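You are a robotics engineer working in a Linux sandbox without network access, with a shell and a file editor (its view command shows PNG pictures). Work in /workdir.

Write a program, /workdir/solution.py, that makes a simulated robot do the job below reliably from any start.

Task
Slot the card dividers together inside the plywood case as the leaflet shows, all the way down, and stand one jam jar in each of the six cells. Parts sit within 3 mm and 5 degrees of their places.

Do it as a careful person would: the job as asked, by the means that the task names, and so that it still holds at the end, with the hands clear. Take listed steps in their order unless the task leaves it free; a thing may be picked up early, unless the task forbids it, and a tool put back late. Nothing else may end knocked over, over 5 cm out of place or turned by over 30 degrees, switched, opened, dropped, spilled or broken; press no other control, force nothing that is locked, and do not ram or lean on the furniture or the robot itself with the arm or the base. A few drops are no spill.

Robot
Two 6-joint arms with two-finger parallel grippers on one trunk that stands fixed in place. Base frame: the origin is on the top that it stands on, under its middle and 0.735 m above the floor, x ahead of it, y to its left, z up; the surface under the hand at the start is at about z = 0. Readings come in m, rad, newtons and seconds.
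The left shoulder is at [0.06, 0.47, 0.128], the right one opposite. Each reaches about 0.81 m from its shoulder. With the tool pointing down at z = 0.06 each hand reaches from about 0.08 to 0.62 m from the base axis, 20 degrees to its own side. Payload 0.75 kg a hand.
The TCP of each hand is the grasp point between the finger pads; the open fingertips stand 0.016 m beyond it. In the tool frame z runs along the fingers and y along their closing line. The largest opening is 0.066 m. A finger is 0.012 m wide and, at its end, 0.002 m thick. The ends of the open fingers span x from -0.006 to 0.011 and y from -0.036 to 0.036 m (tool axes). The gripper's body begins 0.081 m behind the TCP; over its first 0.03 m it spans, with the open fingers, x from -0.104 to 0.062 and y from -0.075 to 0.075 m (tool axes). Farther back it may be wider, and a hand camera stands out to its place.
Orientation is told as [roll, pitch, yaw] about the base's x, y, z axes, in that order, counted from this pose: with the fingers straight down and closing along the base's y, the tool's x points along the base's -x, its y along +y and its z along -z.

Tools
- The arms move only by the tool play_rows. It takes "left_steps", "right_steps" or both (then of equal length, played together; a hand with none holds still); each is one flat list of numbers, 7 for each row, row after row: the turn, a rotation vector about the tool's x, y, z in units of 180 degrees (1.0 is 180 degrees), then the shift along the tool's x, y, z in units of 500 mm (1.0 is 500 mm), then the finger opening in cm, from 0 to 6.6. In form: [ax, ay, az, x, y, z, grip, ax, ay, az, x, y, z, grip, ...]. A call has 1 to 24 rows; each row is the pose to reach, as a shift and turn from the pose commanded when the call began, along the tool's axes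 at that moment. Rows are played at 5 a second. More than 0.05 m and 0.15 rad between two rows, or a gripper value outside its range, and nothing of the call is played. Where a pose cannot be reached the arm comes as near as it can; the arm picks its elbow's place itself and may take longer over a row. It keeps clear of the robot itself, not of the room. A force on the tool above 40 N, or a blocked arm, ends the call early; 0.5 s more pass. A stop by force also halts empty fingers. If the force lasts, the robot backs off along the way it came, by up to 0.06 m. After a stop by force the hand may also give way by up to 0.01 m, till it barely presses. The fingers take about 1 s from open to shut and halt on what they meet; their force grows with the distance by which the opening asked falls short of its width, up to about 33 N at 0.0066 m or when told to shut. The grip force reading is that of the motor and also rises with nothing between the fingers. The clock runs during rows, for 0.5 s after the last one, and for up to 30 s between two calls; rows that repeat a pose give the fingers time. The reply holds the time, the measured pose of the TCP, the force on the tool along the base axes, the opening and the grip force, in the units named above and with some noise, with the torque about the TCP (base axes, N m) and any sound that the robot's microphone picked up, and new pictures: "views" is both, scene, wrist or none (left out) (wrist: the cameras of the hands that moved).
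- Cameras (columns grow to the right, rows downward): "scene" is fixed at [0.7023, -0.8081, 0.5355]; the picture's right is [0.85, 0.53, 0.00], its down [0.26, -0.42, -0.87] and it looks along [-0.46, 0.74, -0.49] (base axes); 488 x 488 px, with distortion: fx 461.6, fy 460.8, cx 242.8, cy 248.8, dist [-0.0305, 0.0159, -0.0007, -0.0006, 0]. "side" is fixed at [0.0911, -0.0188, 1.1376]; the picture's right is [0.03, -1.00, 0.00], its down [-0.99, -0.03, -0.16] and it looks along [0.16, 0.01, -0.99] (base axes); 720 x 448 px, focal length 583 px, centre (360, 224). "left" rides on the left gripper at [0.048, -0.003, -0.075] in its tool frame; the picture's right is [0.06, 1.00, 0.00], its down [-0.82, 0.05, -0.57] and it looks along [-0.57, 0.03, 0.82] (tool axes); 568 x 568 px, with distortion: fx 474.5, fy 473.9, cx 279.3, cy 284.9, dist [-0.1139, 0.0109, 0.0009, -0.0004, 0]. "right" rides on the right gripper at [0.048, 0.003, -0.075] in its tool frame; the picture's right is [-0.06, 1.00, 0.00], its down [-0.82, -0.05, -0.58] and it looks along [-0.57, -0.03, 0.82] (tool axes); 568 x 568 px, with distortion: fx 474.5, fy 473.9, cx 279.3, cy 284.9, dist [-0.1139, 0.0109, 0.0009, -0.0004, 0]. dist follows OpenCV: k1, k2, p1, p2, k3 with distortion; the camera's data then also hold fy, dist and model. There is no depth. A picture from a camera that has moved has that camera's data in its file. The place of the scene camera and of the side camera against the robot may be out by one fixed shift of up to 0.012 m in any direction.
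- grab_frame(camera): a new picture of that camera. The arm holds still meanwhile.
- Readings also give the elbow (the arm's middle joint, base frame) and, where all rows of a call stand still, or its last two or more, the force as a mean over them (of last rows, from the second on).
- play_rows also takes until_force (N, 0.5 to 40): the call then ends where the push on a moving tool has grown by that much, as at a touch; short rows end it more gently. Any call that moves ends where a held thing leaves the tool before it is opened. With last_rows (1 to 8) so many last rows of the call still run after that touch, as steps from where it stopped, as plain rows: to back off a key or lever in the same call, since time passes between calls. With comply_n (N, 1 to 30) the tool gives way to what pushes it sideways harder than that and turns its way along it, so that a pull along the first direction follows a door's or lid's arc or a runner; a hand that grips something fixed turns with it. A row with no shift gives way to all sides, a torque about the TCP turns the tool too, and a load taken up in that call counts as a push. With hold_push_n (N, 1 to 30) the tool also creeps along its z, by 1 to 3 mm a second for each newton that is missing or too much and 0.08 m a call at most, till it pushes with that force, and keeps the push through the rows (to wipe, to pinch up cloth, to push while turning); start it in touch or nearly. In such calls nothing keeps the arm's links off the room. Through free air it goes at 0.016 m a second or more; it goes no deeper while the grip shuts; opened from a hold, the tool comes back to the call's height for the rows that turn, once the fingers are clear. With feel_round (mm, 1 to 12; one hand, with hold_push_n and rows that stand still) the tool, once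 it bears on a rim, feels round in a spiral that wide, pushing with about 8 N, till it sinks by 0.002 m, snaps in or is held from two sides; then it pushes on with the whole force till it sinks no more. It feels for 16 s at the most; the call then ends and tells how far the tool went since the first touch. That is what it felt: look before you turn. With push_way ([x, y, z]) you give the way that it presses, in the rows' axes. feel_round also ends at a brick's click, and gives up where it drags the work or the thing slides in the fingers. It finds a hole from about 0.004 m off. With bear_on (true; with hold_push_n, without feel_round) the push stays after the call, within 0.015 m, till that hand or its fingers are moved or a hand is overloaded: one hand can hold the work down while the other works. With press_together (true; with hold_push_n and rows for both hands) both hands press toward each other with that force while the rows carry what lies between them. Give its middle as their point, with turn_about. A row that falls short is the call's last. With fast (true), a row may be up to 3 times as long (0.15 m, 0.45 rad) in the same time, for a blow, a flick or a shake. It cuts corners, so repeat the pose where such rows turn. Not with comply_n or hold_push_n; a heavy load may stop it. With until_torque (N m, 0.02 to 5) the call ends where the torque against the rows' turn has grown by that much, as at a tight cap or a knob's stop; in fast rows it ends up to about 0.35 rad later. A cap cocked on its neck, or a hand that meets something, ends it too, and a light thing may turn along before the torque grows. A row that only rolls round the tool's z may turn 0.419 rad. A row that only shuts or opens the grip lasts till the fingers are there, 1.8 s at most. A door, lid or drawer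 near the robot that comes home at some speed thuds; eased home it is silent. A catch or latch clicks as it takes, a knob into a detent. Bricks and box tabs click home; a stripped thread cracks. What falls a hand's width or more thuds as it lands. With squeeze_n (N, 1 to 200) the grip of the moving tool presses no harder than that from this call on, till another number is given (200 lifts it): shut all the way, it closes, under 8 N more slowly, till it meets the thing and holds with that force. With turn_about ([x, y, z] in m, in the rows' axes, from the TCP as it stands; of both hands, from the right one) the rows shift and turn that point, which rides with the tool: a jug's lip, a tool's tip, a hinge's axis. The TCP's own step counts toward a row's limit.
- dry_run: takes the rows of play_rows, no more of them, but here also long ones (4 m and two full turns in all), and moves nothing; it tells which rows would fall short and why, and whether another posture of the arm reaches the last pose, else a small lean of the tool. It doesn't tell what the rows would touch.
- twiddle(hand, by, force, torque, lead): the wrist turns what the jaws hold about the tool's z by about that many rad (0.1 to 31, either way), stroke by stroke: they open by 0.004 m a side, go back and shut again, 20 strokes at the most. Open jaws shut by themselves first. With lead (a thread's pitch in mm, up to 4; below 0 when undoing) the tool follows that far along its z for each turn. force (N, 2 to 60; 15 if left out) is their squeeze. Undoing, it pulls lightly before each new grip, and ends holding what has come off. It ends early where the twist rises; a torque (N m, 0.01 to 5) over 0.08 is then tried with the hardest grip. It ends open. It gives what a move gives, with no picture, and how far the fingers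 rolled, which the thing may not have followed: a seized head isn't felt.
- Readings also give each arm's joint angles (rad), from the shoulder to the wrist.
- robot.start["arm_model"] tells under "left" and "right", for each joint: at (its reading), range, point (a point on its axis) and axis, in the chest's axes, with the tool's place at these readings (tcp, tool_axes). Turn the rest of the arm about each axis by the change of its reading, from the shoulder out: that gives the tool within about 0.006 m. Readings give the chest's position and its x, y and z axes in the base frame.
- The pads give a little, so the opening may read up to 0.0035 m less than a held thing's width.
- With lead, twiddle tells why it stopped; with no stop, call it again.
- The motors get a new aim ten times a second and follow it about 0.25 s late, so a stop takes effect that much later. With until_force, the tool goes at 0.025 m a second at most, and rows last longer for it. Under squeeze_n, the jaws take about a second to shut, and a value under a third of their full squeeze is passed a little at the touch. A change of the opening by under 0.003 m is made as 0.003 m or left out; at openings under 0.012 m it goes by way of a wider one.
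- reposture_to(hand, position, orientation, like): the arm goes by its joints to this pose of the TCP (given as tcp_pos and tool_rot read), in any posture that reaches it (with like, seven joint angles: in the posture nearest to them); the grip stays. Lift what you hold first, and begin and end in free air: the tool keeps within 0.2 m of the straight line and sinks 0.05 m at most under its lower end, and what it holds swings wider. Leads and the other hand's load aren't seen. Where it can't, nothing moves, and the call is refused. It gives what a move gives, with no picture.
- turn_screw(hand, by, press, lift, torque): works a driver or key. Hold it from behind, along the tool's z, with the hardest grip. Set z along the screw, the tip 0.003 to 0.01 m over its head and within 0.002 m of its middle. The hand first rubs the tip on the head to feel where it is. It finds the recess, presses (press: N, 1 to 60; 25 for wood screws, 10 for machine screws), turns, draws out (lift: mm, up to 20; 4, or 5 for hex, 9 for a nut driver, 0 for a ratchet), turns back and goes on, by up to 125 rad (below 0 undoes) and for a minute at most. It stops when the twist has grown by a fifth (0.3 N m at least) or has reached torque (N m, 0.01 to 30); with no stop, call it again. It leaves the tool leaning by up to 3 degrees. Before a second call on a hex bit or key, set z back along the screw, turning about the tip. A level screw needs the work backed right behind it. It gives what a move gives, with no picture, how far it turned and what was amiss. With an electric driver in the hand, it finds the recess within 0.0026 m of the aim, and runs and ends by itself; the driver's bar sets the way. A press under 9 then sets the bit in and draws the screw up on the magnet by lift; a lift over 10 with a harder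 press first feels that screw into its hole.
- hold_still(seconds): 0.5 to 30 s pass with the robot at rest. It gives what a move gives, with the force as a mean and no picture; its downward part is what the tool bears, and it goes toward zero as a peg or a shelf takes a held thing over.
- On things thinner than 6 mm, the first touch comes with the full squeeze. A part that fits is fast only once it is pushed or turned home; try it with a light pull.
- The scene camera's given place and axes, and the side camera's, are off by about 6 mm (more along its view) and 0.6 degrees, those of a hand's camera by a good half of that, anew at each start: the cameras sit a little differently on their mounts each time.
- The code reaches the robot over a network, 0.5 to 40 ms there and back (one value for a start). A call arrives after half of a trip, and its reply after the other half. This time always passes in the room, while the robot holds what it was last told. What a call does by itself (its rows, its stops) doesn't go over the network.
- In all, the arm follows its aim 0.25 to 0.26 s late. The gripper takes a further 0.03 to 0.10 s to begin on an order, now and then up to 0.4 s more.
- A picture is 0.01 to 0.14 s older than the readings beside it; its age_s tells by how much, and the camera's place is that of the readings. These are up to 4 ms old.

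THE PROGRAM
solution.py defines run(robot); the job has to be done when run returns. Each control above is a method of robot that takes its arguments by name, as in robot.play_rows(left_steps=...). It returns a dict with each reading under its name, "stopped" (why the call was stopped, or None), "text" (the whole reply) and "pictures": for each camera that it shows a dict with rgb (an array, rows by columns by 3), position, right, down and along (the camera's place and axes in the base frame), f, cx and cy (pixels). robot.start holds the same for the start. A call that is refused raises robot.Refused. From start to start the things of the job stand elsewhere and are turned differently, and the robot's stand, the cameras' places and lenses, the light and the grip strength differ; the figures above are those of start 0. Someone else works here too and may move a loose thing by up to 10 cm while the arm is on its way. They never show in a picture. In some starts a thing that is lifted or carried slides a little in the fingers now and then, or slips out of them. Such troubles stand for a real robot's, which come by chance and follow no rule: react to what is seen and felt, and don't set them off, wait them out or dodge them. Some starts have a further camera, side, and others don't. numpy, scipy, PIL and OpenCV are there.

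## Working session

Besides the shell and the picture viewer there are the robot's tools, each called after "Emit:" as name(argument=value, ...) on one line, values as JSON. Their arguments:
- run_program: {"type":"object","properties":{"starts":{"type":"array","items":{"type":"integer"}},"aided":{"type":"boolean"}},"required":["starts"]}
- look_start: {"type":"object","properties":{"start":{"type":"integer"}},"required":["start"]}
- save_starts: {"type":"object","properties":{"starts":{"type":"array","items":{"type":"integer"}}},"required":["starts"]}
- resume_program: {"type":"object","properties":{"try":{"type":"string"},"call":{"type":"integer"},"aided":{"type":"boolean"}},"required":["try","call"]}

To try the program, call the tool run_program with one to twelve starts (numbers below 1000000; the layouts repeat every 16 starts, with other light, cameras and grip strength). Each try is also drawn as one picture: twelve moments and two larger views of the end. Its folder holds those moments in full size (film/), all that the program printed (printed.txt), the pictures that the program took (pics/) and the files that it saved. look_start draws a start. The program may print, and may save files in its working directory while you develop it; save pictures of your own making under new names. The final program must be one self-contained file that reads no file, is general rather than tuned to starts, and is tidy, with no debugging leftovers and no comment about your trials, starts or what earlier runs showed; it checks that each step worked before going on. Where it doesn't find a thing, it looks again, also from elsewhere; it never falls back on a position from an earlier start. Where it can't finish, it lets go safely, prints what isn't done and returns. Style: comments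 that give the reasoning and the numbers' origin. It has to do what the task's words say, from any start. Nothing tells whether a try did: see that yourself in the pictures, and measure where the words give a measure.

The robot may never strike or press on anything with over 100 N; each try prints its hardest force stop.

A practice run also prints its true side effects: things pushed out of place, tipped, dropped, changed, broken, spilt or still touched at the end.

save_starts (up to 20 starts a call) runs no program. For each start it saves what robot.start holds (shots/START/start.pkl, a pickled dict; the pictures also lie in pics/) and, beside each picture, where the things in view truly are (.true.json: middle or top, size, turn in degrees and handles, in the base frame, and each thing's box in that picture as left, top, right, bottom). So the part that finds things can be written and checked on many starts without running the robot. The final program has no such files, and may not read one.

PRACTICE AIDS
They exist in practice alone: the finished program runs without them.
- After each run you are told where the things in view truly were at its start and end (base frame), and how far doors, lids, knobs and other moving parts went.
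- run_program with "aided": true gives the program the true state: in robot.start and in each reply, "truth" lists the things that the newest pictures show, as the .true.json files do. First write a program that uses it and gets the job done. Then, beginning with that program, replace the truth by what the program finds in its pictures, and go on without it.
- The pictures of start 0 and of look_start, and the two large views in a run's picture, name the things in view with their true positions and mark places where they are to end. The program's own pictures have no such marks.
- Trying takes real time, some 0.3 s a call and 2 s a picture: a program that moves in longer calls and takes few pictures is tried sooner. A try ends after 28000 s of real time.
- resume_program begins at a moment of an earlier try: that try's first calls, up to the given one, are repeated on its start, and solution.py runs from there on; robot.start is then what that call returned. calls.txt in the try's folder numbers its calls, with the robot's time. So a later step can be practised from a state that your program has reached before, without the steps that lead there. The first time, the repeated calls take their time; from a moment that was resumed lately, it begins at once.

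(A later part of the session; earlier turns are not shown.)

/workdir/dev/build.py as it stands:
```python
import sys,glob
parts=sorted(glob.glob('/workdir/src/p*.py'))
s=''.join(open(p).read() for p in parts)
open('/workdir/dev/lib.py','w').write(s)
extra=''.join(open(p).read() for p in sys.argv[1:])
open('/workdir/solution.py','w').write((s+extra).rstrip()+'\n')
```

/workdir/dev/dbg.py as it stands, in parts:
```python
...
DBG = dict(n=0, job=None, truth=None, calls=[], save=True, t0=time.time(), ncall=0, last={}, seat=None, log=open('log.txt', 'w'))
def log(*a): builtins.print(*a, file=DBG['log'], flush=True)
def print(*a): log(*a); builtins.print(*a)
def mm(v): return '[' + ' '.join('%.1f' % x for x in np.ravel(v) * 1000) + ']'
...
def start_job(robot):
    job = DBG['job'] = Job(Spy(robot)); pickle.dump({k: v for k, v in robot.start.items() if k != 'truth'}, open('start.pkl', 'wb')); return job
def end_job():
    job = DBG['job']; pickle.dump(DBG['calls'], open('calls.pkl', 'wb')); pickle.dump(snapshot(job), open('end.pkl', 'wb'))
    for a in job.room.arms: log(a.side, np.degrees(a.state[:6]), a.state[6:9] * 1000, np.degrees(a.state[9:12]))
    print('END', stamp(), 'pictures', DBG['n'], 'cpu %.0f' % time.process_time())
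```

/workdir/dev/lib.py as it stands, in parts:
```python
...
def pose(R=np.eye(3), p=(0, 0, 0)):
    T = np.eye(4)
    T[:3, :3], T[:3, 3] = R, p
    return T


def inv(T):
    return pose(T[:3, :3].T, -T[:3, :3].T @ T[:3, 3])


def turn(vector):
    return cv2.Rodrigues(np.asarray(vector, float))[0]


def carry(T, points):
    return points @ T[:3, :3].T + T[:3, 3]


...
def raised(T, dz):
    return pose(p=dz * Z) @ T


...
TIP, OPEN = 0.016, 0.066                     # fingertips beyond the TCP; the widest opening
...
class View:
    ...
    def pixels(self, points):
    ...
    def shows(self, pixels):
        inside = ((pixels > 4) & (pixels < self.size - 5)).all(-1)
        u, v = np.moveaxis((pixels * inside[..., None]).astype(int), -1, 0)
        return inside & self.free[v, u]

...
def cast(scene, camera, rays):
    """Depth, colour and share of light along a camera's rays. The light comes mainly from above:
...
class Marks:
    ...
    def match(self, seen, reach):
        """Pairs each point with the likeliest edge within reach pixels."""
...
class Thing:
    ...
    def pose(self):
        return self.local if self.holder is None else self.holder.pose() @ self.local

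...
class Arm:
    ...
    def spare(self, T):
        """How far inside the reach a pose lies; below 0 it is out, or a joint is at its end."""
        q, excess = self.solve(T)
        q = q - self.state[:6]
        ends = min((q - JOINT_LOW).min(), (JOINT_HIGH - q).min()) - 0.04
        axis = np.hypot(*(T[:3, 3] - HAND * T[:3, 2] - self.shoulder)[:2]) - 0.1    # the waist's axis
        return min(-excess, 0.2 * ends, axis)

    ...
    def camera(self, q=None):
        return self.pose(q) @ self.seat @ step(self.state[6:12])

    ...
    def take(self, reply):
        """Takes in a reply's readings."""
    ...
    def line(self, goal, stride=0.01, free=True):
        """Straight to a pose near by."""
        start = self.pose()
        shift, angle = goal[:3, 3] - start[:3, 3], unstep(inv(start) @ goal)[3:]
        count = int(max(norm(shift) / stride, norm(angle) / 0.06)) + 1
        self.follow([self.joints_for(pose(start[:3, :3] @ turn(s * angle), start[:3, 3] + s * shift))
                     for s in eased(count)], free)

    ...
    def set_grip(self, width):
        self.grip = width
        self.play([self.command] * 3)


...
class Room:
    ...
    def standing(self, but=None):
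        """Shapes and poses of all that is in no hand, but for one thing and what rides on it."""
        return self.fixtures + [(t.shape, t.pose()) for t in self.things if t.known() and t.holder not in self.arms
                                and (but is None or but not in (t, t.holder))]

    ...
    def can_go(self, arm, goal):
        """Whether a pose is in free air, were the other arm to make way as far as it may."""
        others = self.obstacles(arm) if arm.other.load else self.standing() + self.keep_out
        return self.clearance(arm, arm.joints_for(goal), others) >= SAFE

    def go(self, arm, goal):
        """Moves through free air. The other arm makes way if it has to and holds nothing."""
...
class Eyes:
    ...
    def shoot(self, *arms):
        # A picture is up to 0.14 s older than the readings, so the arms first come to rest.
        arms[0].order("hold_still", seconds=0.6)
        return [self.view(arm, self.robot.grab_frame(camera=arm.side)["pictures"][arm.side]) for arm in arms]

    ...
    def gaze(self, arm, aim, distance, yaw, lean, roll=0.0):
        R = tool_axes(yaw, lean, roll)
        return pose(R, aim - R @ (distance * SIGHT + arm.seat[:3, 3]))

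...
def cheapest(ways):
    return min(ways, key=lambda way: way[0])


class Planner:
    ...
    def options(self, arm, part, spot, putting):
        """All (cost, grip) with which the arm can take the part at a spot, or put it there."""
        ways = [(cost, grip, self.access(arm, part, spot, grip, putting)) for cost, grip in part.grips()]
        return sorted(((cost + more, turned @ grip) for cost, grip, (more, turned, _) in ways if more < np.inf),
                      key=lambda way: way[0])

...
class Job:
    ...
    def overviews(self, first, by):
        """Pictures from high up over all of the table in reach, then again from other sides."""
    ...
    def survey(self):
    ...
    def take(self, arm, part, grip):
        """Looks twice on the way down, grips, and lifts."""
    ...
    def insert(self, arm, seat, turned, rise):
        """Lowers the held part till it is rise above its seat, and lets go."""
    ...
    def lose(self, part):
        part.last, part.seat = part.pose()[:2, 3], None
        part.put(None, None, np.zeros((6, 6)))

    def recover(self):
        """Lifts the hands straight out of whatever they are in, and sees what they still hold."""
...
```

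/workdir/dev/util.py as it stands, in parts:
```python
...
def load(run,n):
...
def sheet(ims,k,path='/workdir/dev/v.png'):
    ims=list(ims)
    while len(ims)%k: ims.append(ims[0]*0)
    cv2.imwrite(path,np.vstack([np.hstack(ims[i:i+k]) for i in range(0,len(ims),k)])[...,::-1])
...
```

View /workdir/dev/v.png

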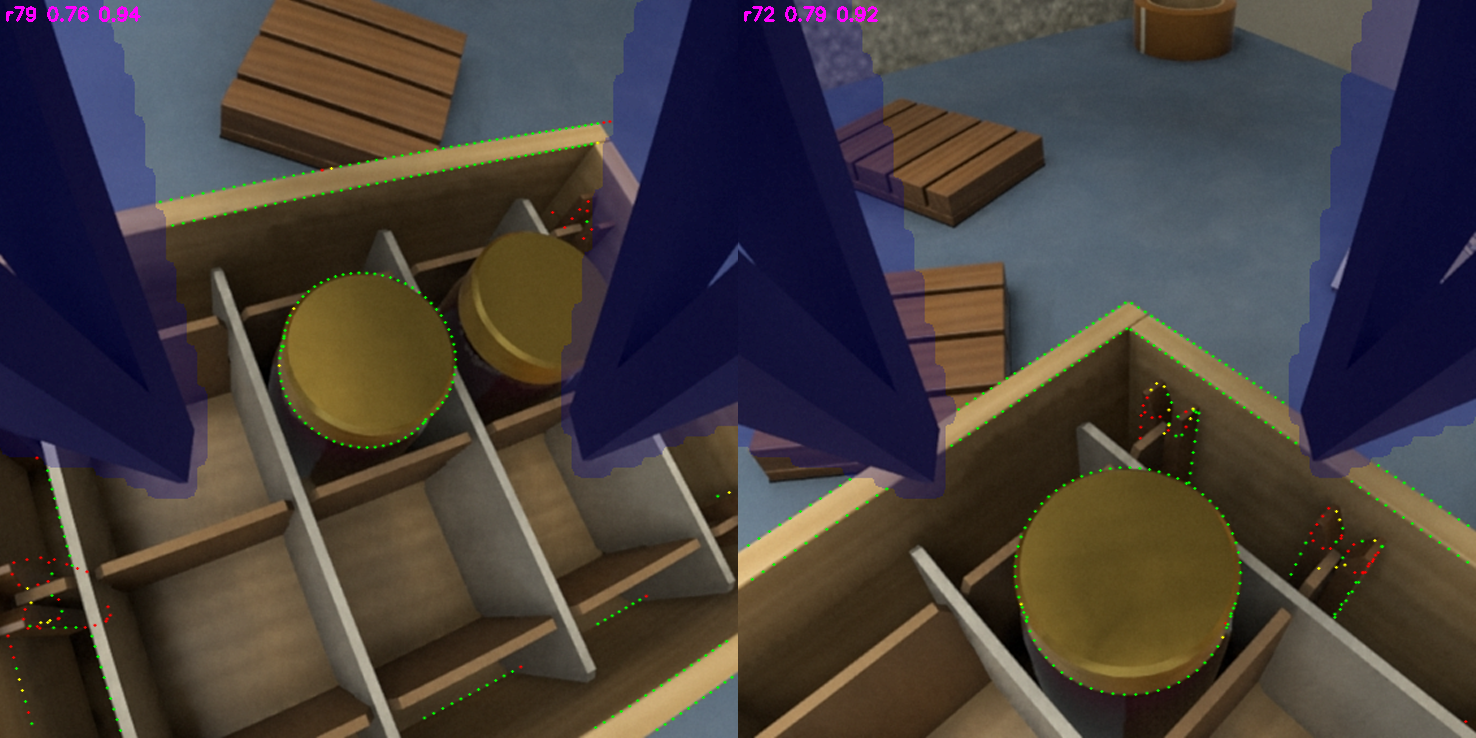

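```bash
cd /workdir; python3 - <<'E'
import sys; sys.path.insert(0,'/workdir/dev')
from util import *
ims=[]
for n in range(86,200):
    try: v=pickle.load(open('/workdir/runs/008_start34/v%03d.pkl'%n,'rb'))
    except Exception: break
    L=[t for t in v['truth'] if 'jam' in t['name'] and t['centre'][2]<.035]
    if not L: continue
    last=L
    job,view=load('008_start34',n); p=carry(inv(view.arm.camera()),np.array(L[0]['centre'])); u=view.pixels(p)
    if view.shows(u) and p[2]>.05:
        c=cast(job.room.standing(),view.arm.camera(),p[None])[0][0]
        if c>.9:
            print(n,end=' ')
            im=cv2.getRectSubPix(view.rgb,(240,240),tuple(map(float,u))); im=cv2.resize(im,(320,320)); cv2.putText(im,str(n),(5,20),0,.6,(255,0,255),2); ims.append(im)
print(last,len(ims)); sheet(ims[:12],4)
E
```

```text
[{'name': 'plum jam jar', 'centre': [0.403, -0.192, 0.027], 'size': [0.054, 0.053, 0.088], 'yaw': 13.0, 'tilt': 90, 'foot_top_z': [-0.01, 0.064]}] 0Traceback (most recent call last):
  File "<stdin>", line 16, in <module>
  File "/workdir/dev/util.py", line 39, in sheet
    cv2.imwrite(path,np.vstack([np.hstack(ims[i:i+k]) for i in range(0,len(ims),k)])[...,::-1])
                     ~~~~~~~~~^^^^^^^^^^^^^^^^^^^^^^^^^^^^^^^^^^^^^^^^^^^^^^^^^^^^^^
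    return _nx.concatenate(arrs, 0, dtype=dtype, casting=casting)
           ~~~~~~~~~~~~~~~^^^^^^^^^^^^^^^^^^^^^^^^^^^^^^^^^^^^^^^
ValueError: need at least one array to concatenate
```

```bash
cd /workdir; cat > dev/e5.py <<'E'
def run(robot):
    job = start_job(robot)
    try:
        job.survey(); room = job.room
        for k, jar in enumerate(job.jars):
            ways = [(o[0], a, o[1]) for a in room.arms for o in job.planner.options(a, jar, jar.pose(), False)[:1]]
            _, arm, grip = cheapest(ways); was = jar.pose()[:3, 3]
            try:
                job.take(arm, jar, grip)
                if k % 2:
                    T = arm.pose(); arm.line(raised(T, -0.06) @ pose(turn(room.rng.choice([-.6, .6]) * X)))
                else:
                    arm.line(raised(arm.pose(), -0.02))
                arm.load = None; job.lose(jar); arm.set_grip(OPEN)
                arm.line(raised(arm.pose(), 0.06))
            except Trouble as t:
                print(t); job.recover()
            for (view, _), i in zip(job.overviews([was[:2]], arm), range(2)): pass
            t = min((t for t in DBG['truth'] if 'jam' in t['name']), key=lambda t: norm(t['centre'][:2] - was[:2]))
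            print(k, 'lean %.2f' % np.arccos(-grip[2, 2]), mm(was), t['centre'], t['tilt'], 'v', DBG['n'])
            if t['tilt'] > 30:
                for yaw, lean in ((0, .2), (1.2, .5), (-1.2, -.3)):
                    goal = job.eyes.gaze(arm, np.array(t['centre']), .22, yaw + arm.joints[0], lean)
                    if arm.spare(goal) > 0 and room.can_go(arm, goal): room.go(arm, goal); job.eyes.shoot(arm)
    except Exception:
        log(traceback.format_exc()); print(traceback.format_exc()[-200:])
    end_job()
E
python3 dev/build.py dev/dbg.py dev/e5.py
```

```text
(no output)
```

Emit:
run_program(starts=[0,3,8,9], aided=true)

```text
start 0: the program ran to its end; ended at 497 s after 284 calls; force stops 0; side effects: none; picture: runs/011_start0/film.png
truly, at the start (base frame, m): plywood jar case middle [0.387, -0.048, 0.05], turned -105.0 degrees; long divider middle [0.235, 0.231, 0.041], turned -2.0 degrees; long divider middle [0.233, 0.195, 0.041], turned -2.0 degrees; long divider middle [0.232, 0.159, 0.041], turned -2.0 degrees; cross divider middle [0.265, 0.425, 0.041], turned -3.0 degrees; cross divider middle [0.263, 0.389, 0.041], turned -3.0 degrees; cross divider middle [0.261, 0.353, 0.041], turned -3.0 degrees; cross divider middle [0.259, 0.317, 0.041], turned -3.0 degrees; plum jam jar middle [0.097, -0.261, 0.044], turned 48.0 degrees; plum jam jar middle [0.222, -0.291, 0.044], turned -157.0 degrees; plum jam jar middle [0.178, -0.004, 0.044], turned 110.0 degrees; plum jam jar middle [0.353, -0.319, 0.044], turned -42.0 degrees; plum jam jar middle [0.546, -0.278, 0.044], turned 41.0 degrees; plum jam jar middle [0.432, -0.455, 0.044], turned 107.0 degrees; narrow divider stand middle [0.233, 0.195, 0.012],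 turned -92.0 degrees; leaflet middle [0.636, 0.061, 0.133], turned -89.0 degrees
truly, at the end (base frame, m): plywood jar case middle [0.387, -0.048, 0.05], turned -105.0 degrees; long divider middle [0.235, 0.231, 0.041], turned -2.0 degrees; long divider middle [0.233, 0.195, 0.041], turned -2.0 degrees; long divider middle [0.232, 0.159, 0.041], turned -2.0 degrees; cross divider middle [0.265, 0.425, 0.041], turned -3.0 degrees; cross divider middle [0.263, 0.389, 0.041], turned -3.0 degrees; cross divider middle [0.261, 0.353, 0.041], turned -3.0 degrees; cross divider middle [0.259, 0.317, 0.041], turned -3.0 degrees; plum jam jar middle [0.07, -0.259, 0.044], turned 48.0 degrees; plum jam jar middle [0.17, -0.356, 0.027], turned 141.0 degrees; plum jam jar middle [0.18, 0.002, 0.044], turned 109.0 degrees; plum jam jar middle [0.284, -0.25, 0.027], turned -129.0 degrees; plum jam jar middle [0.551, -0.274, 0.044], turned 45.0 degrees; plum jam jar middle [0.363, -0.497, 0.044], turned 107.0 degrees; narrow divider stand middle [0.233, 0.195, 0.012], turned -92.0 degrees; wide divider stand middle [0.262, 0.371, 0.012], turned -93.0 degrees
0 lean 0.00 [179.8 -5.8 -0.0] [0.18, 0.002, 0.044] 0 v 36
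1 lean 0.00 [354.7 -318.5 -0.0] [0.284, -0.25, 0.027] 90 v 41
2 lean 0.00 [223.9 -291.2 -0.0] [0.284, -0.25, 0.027] 90 v 47
3 lean 0.00 [98.4 -260.6 0.1] [0.07, -0.259, 0.044] 0 v 53
4 lean 0.14 [548.3 -277.5 -0.0] [0.551, -0.274, 0.044] 0 v 58
the jar wasn't seen where it had been
5 lean 0.00 [433.9 -454.5 -0.0] [0.363, -0.497, 0.044] 0 v 64
END @284 t497 r375 pictures 64 cpu 22

start 3: the program ran to its end; ended at 500 s after 277 calls; force stops 0; side effects: none; picture: runs/011_start3/film.png
truly, at the start (base frame, m): plywood jar case middle [0.232, 0.098, 0.05], turned 12.0 degrees; long divider middle [0.299, 0.347, 0.041], turned -27.0 degrees; long divider middle [0.283, 0.315, 0.041], turned -27.0 degrees; long divider middle [0.267, 0.283, 0.041], turned -27.0 degrees; cross divider middle [0.306, 0.586, 0.041], turned 5.0 degrees; cross divider middle [0.309, 0.551, 0.041], turned 5.0 degrees; cross divider middle [0.312, 0.515, 0.041], turned 5.0 degrees; cross divider middle [0.315, 0.479, 0.041], turned 5.0 degrees; plum jam jar middle [0.167, -0.09, 0.044], turned -28.0 degrees; plum jam jar middle [0.105, -0.234, 0.044], turned -156.0 degrees; plum jam jar middle [0.37, -0.329, 0.044], turned 176.0 degrees; plum jam jar middle [0.284, -0.193, 0.044], turned 158.0 degrees; plum jam jar middle [0.429, 0.142, 0.044], turned -103.0 degrees; plum jam jar middle [0.356, -0.086, 0.044], turned -129.0 degrees; narrow divider stand middle [0.283, 0.315, 0.012], turned -117.0 degrees; masking tape roll middle [0.7, -0.42, 0.012], turned -65.0 degrees
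truly, at the end (base frame, m): plywood jar case middle [0.232, 0.098, 0.05], turned 12.0 degrees; long divider middle [0.299, 0.347, 0.041], turned -27.0 degrees; long divider middle [0.283, 0.315, 0.041], turned -27.0 degrees; long divider middle [0.267, 0.283, 0.041], turned -27.0 degrees; cross divider middle [0.306, 0.586, 0.041], turned 5.0 degrees; cross divider middle [0.309, 0.551, 0.041], turned 5.0 degrees; cross divider middle [0.312, 0.515, 0.041], turned 5.0 degrees; cross divider middle [0.315, 0.479, 0.041], turned 5.0 degrees; plum jam jar middle [0.113, -0.074, 0.044], turned -34.0 degrees; plum jam jar middle [0.062, -0.228, 0.044], turned -153.0 degrees; plum jam jar middle [0.363, -0.333, 0.044], turned 173.0 degrees; plum jam jar middle [0.243, -0.174, 0.044], turned 154.0 degrees; plum jam jar middle [0.43, 0.145, 0.044], turned -102.0 degrees; plum jam jar middle [0.35, -0.152, 0.027], turned 151.0 degrees; leaflet middle [0.601, 0.184, 0.133], turned -88.0 degrees; narrow divider stand middle [0.283, 0.315, 0.012], turned -117.0 degrees
0 lean 0.00 [425.4 144.5 -0.0] [0.43, 0.145, 0.044] 0 v 32
1 lean 0.00 [167.3 -91.4 0.0] [0.113, -0.074, 0.044] 0 v 37
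2 lean 0.00 [355.9 -84.2 -0.0] [0.35, -0.152, 0.027] 90 v 42
3 lean 0.00 [286.1 -192.2 -0.0] [0.243, -0.174, 0.044] 0 v 48
4 lean 0.00 [371.4 -327.9 -0.0] [0.363, -0.333, 0.044] 0 v 53
5 lean 0.00 [107.1 -235.7 0.0] [0.062, -0.228, 0.044] 0 v 58
END @277 t500 r369 pictures 58 cpu 21

start 8: the program ran to its end; ended at 489 s after 275 calls; force stops 0; side effects: none; picture: runs/011_start8/film.png
truly, at the start (base frame, m): plywood jar case middle [0.285, 0.114, 0.05], turned 169.0 degrees; long divider middle [0.266, 0.368, 0.041], turned -5.0 degrees; long divider middle [0.263, 0.333, 0.041], turned -5.0 degrees; long divider middle [0.26, 0.297, 0.041], turned -5.0 degrees; cross divider middle [0.386, 0.554, 0.041], turned -11.0 degrees; cross divider middle [0.379, 0.519, 0.041], turned -11.0 degrees; cross divider middle [0.372, 0.483, 0.041], turned -11.0 degrees; cross divider middle [0.365, 0.448, 0.041], turned -11.0 degrees; plum jam jar middle [0.329, -0.059, 0.044], turned -75.0 degrees; plum jam jar middle [0.395, -0.29, 0.044], turned -94.0 degrees; plum jam jar middle [0.145, -0.191, 0.044], turned -87.0 degrees; plum jam jar middle [0.431, -0.058, 0.044], turned 144.0 degrees; plum jam jar middle [0.156, -0.113, 0.044], turned 95.0 degrees; plum jam jar middle [0.264, -0.159, 0.044], turned -143.0 degrees; narrow divider stand middle [0.263, 0.333, 0.012], turned -95.0 degrees; wide divider stand middle [0.376, 0.501, 0.012], turned -101.0 degrees
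truly, at the end (base frame, m): plywood jar case middle [0.285, 0.114, 0.05], turned 169.0 degrees; long divider middle [0.266, 0.368, 0.041], turned -5.0 degrees; long divider middle [0.263, 0.333, 0.041], turned -5.0 degrees; long divider middle [0.26, 0.297, 0.041], turned -5.0 degrees; cross divider middle [0.386, 0.554, 0.041], turned -11.0 degrees; cross divider middle [0.379, 0.519, 0.041], turned -11.0 degrees; cross divider middle [0.372, 0.483, 0.041], turned -11.0 degrees; cross divider middle [0.365, 0.448, 0.041], turned -11.0 degrees; plum jam jar middle [0.272, -0.075, 0.027], turned -58.0 degrees; plum jam jar middle [0.395, -0.289, 0.044], turned -98.0 degrees; plum jam jar middle [0.046, -0.155, 0.027], turned -110.0 degrees; plum jam jar middle [0.502, -0.13, 0.027], turned 45.0 degrees; plum jam jar middle [0.205, -0.137, 0.044], turned 100.0 degrees; plum jam jar middle [0.259, -0.17, 0.044], turned -144.0 degrees; narrow divider stand middle [0.263, 0.333, 0.012], turned -95.0 degrees; wide divider stand middle [0.376, 0.501, 0.012], turned -101.0 degrees
0 lean 0.00 [333.1 -64.7 -0.0] [0.272, -0.075, 0.027] 90 v 31
1 lean 0.28 [435.2 -68.1 -0.0] [0.502, -0.13, 0.027] 90 v 37
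2 lean 0.00 [267.5 -164.8 -0.0] [0.259, -0.17, 0.044] 0 v 42
3 lean 0.00 [160.2 -118.2 -0.0] [0.205, -0.137, 0.044] 0 v 47
4 lean 0.00 [393.4 -300.6 -0.0] [0.395, -0.289, 0.044] 0 v 52
5 lean 0.00 [147.2 -195.7 0.0] [0.205, -0.137, 0.044] 0 v 57
END @275 t489 r365 pictures 57 cpu 25

start 9: the program ran to its end; ended at 519 s after 295 calls; force stops 0; side effects: none; picture: runs/011_start9/film.png
truly, at the start (base frame, m): plywood jar case middle [0.258, -0.036, 0.05], turned 10.0 degrees; long divider middle [0.319, 0.222, 0.041], turned -26.0 degrees; long divider middle [0.304, 0.19, 0.041], turned -26.0 degrees; long divider middle [0.288, 0.157, 0.041], turned -26.0 degrees; cross divider middle [0.374, 0.44, 0.041], turned 24.0 degrees; cross divider middle [0.388, 0.407, 0.041], turned 24.0 degrees; cross divider middle [0.402, 0.374, 0.041], turned 24.0 degrees; cross divider middle [0.417, 0.341, 0.041], turned 24.0 degrees; plum jam jar middle [0.251, -0.221, 0.044], turned -71.0 degrees; plum jam jar middle [0.428, -0.41, 0.044], turned 80.0 degrees; plum jam jar middle [0.367, -0.268, 0.044], turned 27.0 degrees; plum jam jar middle [0.177, -0.339, 0.044], turned -152.0 degrees; plum jam jar middle [0.472, -0.08, 0.044], turned 177.0 degrees; plum jam jar middle [0.316, -0.374, 0.044], turned 134.0 degrees; narrow divider stand middle [0.304, 0.19, 0.012], turned -116.0 degrees; wide divider stand middle [0.395, 0.391, 0.012], turned -66.0 degrees
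truly, at the end (base frame, m): plywood jar case middle [0.258, -0.036, 0.05], turned 10.0 degrees; long divider middle [0.319, 0.222, 0.041], turned -26.0 degrees; long divider middle [0.304, 0.19, 0.041], turned -26.0 degrees; long divider middle [0.288, 0.157, 0.041], turned -26.0 degrees; cross divider middle [0.374, 0.44, 0.041], turned 24.0 degrees; cross divider middle [0.388, 0.407, 0.041], turned 24.0 degrees; cross divider middle [0.402, 0.374, 0.041], turned 24.0 degrees; cross divider middle [0.417, 0.341, 0.041], turned 24.0 degrees; plum jam jar middle [0.151, -0.219, 0.027], turned -107.0 degrees; plum jam jar middle [0.362, -0.451, 0.027], turned 104.0 degrees; plum jam jar middle [0.364, -0.273, 0.044], turned 30.0 degrees; plum jam jar middle [0.249, -0.367, 0.027], turned -107.0 degrees; plum jam jar middle [0.471, 0.03, 0.027], turned 31.0 degrees; plum jam jar middle [0.275, -0.276, 0.027], turned -138.0 degrees; narrow divider stand middle [0.304, 0.19, 0.012], turned -116.0 degrees
0 lean 0.00 [367.0 -268.8 -0.0] [0.364, -0.273, 0.044] 0 v 34
1 lean 0.00 [252.0 -224.5 -0.0] [0.151, -0.219, 0.027] 90 v 39
2 lean 0.00 [428.7 -411.8 -0.0] [0.362, -0.451, 0.027] 90 v 45
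3 lean 0.00 [318.4 -375.9 -0.0] [0.362, -0.451, 0.027] 90 v 51
4 lean 0.00 [180.1 -341.0 -0.0] [0.249, -0.367, 0.027] 90 v 57
5 lean 0.28 [471.6 -79.8 -0.0] [0.471, 0.03, 0.027] 90 v 63
END @295 t519 r381 pictures 63 cpu 21
```

```bash
cd /workdir; cat > dev/t35.py <<'E'
import sys; sys.path.insert(0,'/workdir/dev')
from util import *
ims=[]
for run in ('011_start0','011_start3','011_start8','011_start9'):
  for n in range(25,70):
    try: v=pickle.load(open('/workdir/runs/%s/v%03d.pkl'%(run,n),'rb'))
    except Exception: break
    for t in v['truth']:
        if 'jam' in t['name'] and t['centre'][2]<.035:
            job,view=load(run,n); p=carry(inv(view.arm.camera()),np.array(t['centre'])); u=view.pixels(p)
            if view.shows(u) and p[2]>.05 and (u>60).all() and (u<500).all():
                w=int(.13*474/p[2]); im=cv2.getRectSubPix(view.rgb,(w,w),tuple(map(float,u))); im=cv2.resize(im,(240,240),interpolation=cv2.INTER_CUBIC); cv2.putText(im,'%s %d %.2f'%(run[-1],n,p[2]),(5,20),0,.5,(255,0,255),1); ims.append(im)
print(len(ims)); sheet(ims[::max(len(ims)//24,1)][:24],6)
E
python3 dev/t35.py
```

```text
94
```

View /workdir/dev/v.png

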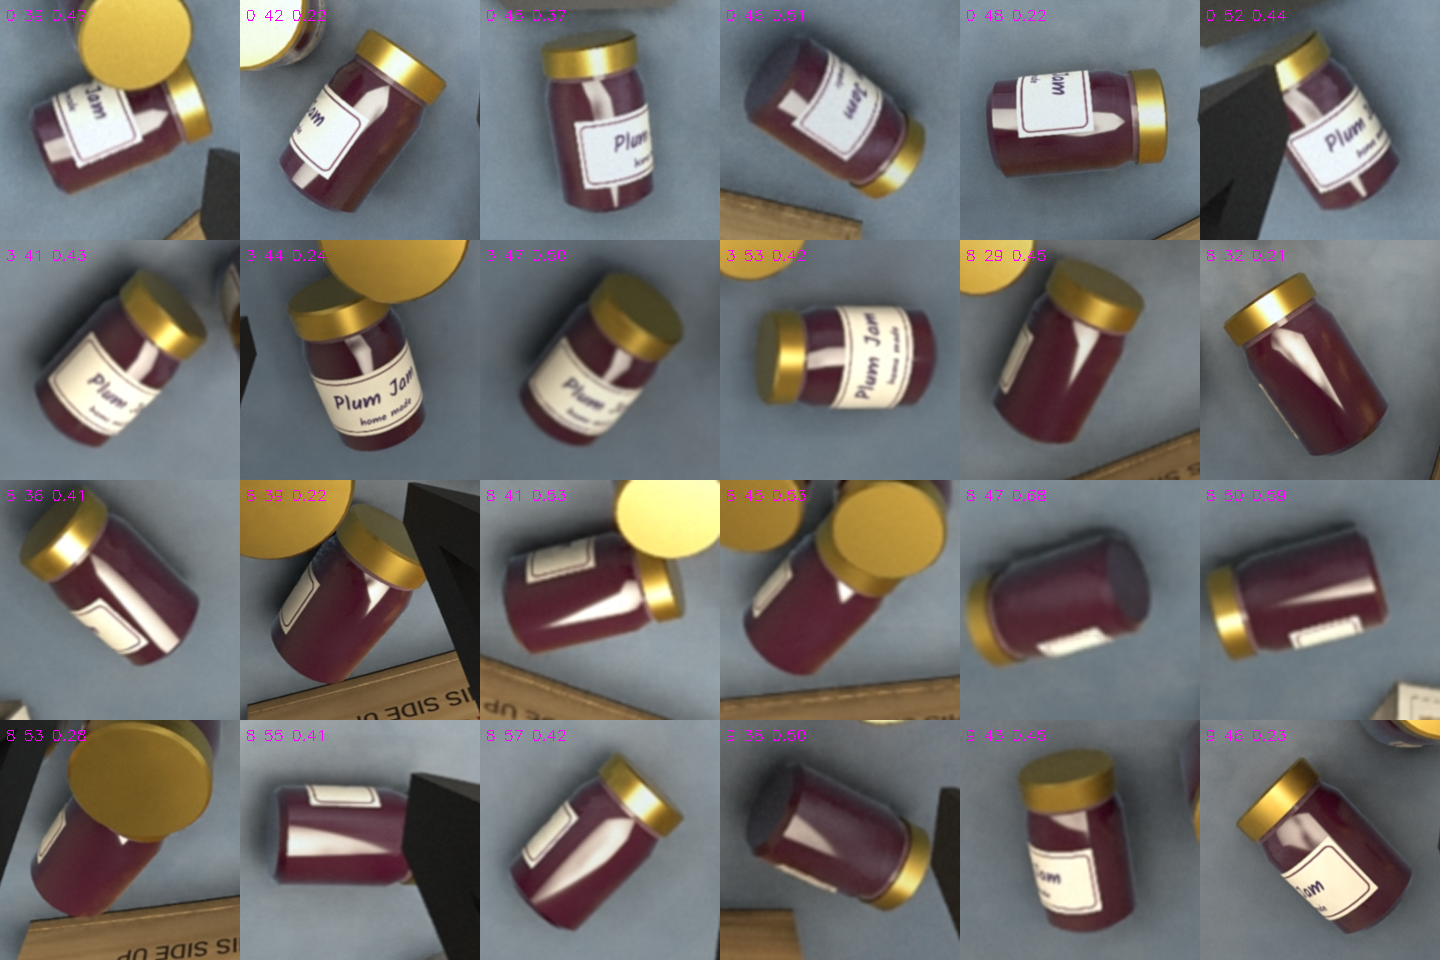

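```bash
cd /workdir; cat > dev/t36.py <<'E'
import sys,re,glob,numpy as np
rows=[]
for d in sorted(glob.glob('/workdir/runs/%s*'%sys.argv[1])):
    L=open(d+'/log.txt').read().split('\n')
    for i,l in enumerate(L):
        m=re.match(r'INSERT (\w+) jar#(\d+)',l)
        if not m: continue
        j=next((k for k in range(i+1,len(L)) if L[k].startswith(('SEEN','INSERT','Trying'))),None)
        if j is None or not L[j].startswith('SEEN'): continue
        c=[x for x in L[i:j] if x.startswith('    c')]; g=[x for x in L[:i] if x.startswith('CLOSE')][-1].split()[3]
        f=lambda x:(np.array(re.findall(r'\[(.*?)\]',x)[0].split(),float),np.array(re.findall(r'\[(.*?)\]',x)[1].split(),float),eval(x.split('F ')[1]))
        got=np.array(re.findall(r'\[(.*?)\]',L[j])[1].split(),float); a,b=f(c[-2]),f(c[-1])
        rows.append((np.linalg.norm(got),'%s %s%s %s n%d %s %s F%s | %s %s F%s -> %s'%(d[-2:],m[1][0],m[2],g,len(c),a[0],a[1][:2],a[2],b[0],b[1][:2],b[2],got),np.linalg.norm(b[0][:2]),b[2][2]))
rows.sort(key=lambda r:-r[0])
for r in rows[:int(sys.argv[2])]: print(r[1])
print(len(rows),np.percentile([r[0] for r in rows],[25,50,75,90]))
E
python3 dev/t36.py 010 14
```

```text
42 r15 +0/-0.00/73 n22 [1.  0.8 4.3] [1.  0.5] F[2.1, 6.4, -0.6] | [0.9 0.4 1.4] [ 0.8 -0.1] F[-1.5, -5.4, -0.5] -> [ 1.3 -3.1]
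49 r11 +2/+0.28/73 n20 [-0.9  0.2  1.5] [-1.  -0.2] F[2.1, 5.1, -0.4] | [0.  0.7 1. ] [-0.1  0.3] F[-2.4, -4.6, 1.0] -> [-0.7 -2.4]
52 r14 +0/-0.00/73 n21 [-0.5 -0.1  2.8] [-0.3 -0.2] F[-0.4, 0.1, 0.7] | [ 0.6 -0.8 -0. ] [ 0.5 -0.6] F[1.4, 2.3, 5.6] -> [ 1.5 -2. ]
52 r14 +0/-0.00/73 n22 [ 0.3 -0.2  1.9] [0.3 0.2] F[0.4, 0.3, 0.8] | [ 0.5 -0.   0.3] [0.5 0. ] F[3.8, 6.2, 3.0] -> [ 1.4 -2. ]
51 r11 +2/+0.28/73 n41 [-0.1  0.2  2.8] [-0.1 -0.3] F[1.4, 2.8, 0.9] | [-0.9 -1.2  0.5] [-0.7 -1.1] F[-2.5, -8.3, 0.9] -> [-1.9 -1.3]
44 r11 +4/+0.56/74 n21 [0.7 0.4 0.3] [ 0.2 -0.1] F[2.3, 4.4, 6.4] | [0.7 0.4 0.4] [ 0.2 -0.1] F[1.9, 3.7, -0.3] -> [-1.1  1.8]
44 r13 +2/+0.28/73 n21 [-0.3  0.4  0.3] [-0.2  0.3] F[-0.2, 0.0, 2.6] | [-0.3  0.4  0.3] [-0.2  0.3] F[0.1, 1.0, -0.5] -> [ 1.8 -1. ]
37 r15 +2/+0.28/73 n27 [ 0.6 -0.2  1.9] [ 0.2 -0.1] F[2.3, 4.2, 0.5] | [ 1.3 -0.1  0.5] [ 0.6 -0.2] F[-1.9, -5.2, -1.0] -> [-1.5 -0.8]
38 r12 +2/+0.28/73 n21 [-1.1  0.5  0.7] [-0.4  0.2] F[-1.9, -3.6, -0.6] | [0.5 0.2 0.4] [ 0.6 -0.1] F[0.9, 3.1, 1.9] -> [ 1.  -1.3]
37 r12 +2/+0.28/73 n20 [0.  0.8 3.8] [-0.2  0.6] F[0.9, 1.3, 1.2] | [0.1 0.6 0.5] [0.1 0.6] F[-1.5, -3.9, 3.7] -> [-0.8 -1.3]
52 r12 +0/-0.00/73 n27 [-1.1 -0.5  3.6] [-0.8 -0.5] F[-1.5, -5.8, -2.0] | [0.4 1.1 1.3] [0.3 0.6] F[0.9, 3.0, 0.5] -> [ 1.2 -0.9]
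50 r11 +0/-0.00/73 n22 [0.1 1.8 4.7] [-0.5  1.2] F[-0.5, -0.4, -0.7] | [-0.6  0.2 -1.1] [-0.3  0.3] F[0.0, 1.0, 3.8] -> [0.4 1.4]
49 l11 -1/+0.14/73 n28 [ 0.6 -0.   3.5] [ 0.5 -0.2] F[-2.0, 2.7, -2.0] | [ 0.8 -0.   0.6] [0.5 0. ] F[0.0, 0.9, 4.1] -> [ 0.6 -1.3]
38 r15 +3/+0.42/74 n27 [0.8 0.9 5.4] [0.4 0.6] F[0.2, 1.0, 1.0] | [-0.4  0.2  0.8] [-0.7  0.1] F[-1.0, -2.1, 4.7] -> [-1.4  0.2]
54 [0.67989199 1.08166538 1.41066017 2.09438943]
```

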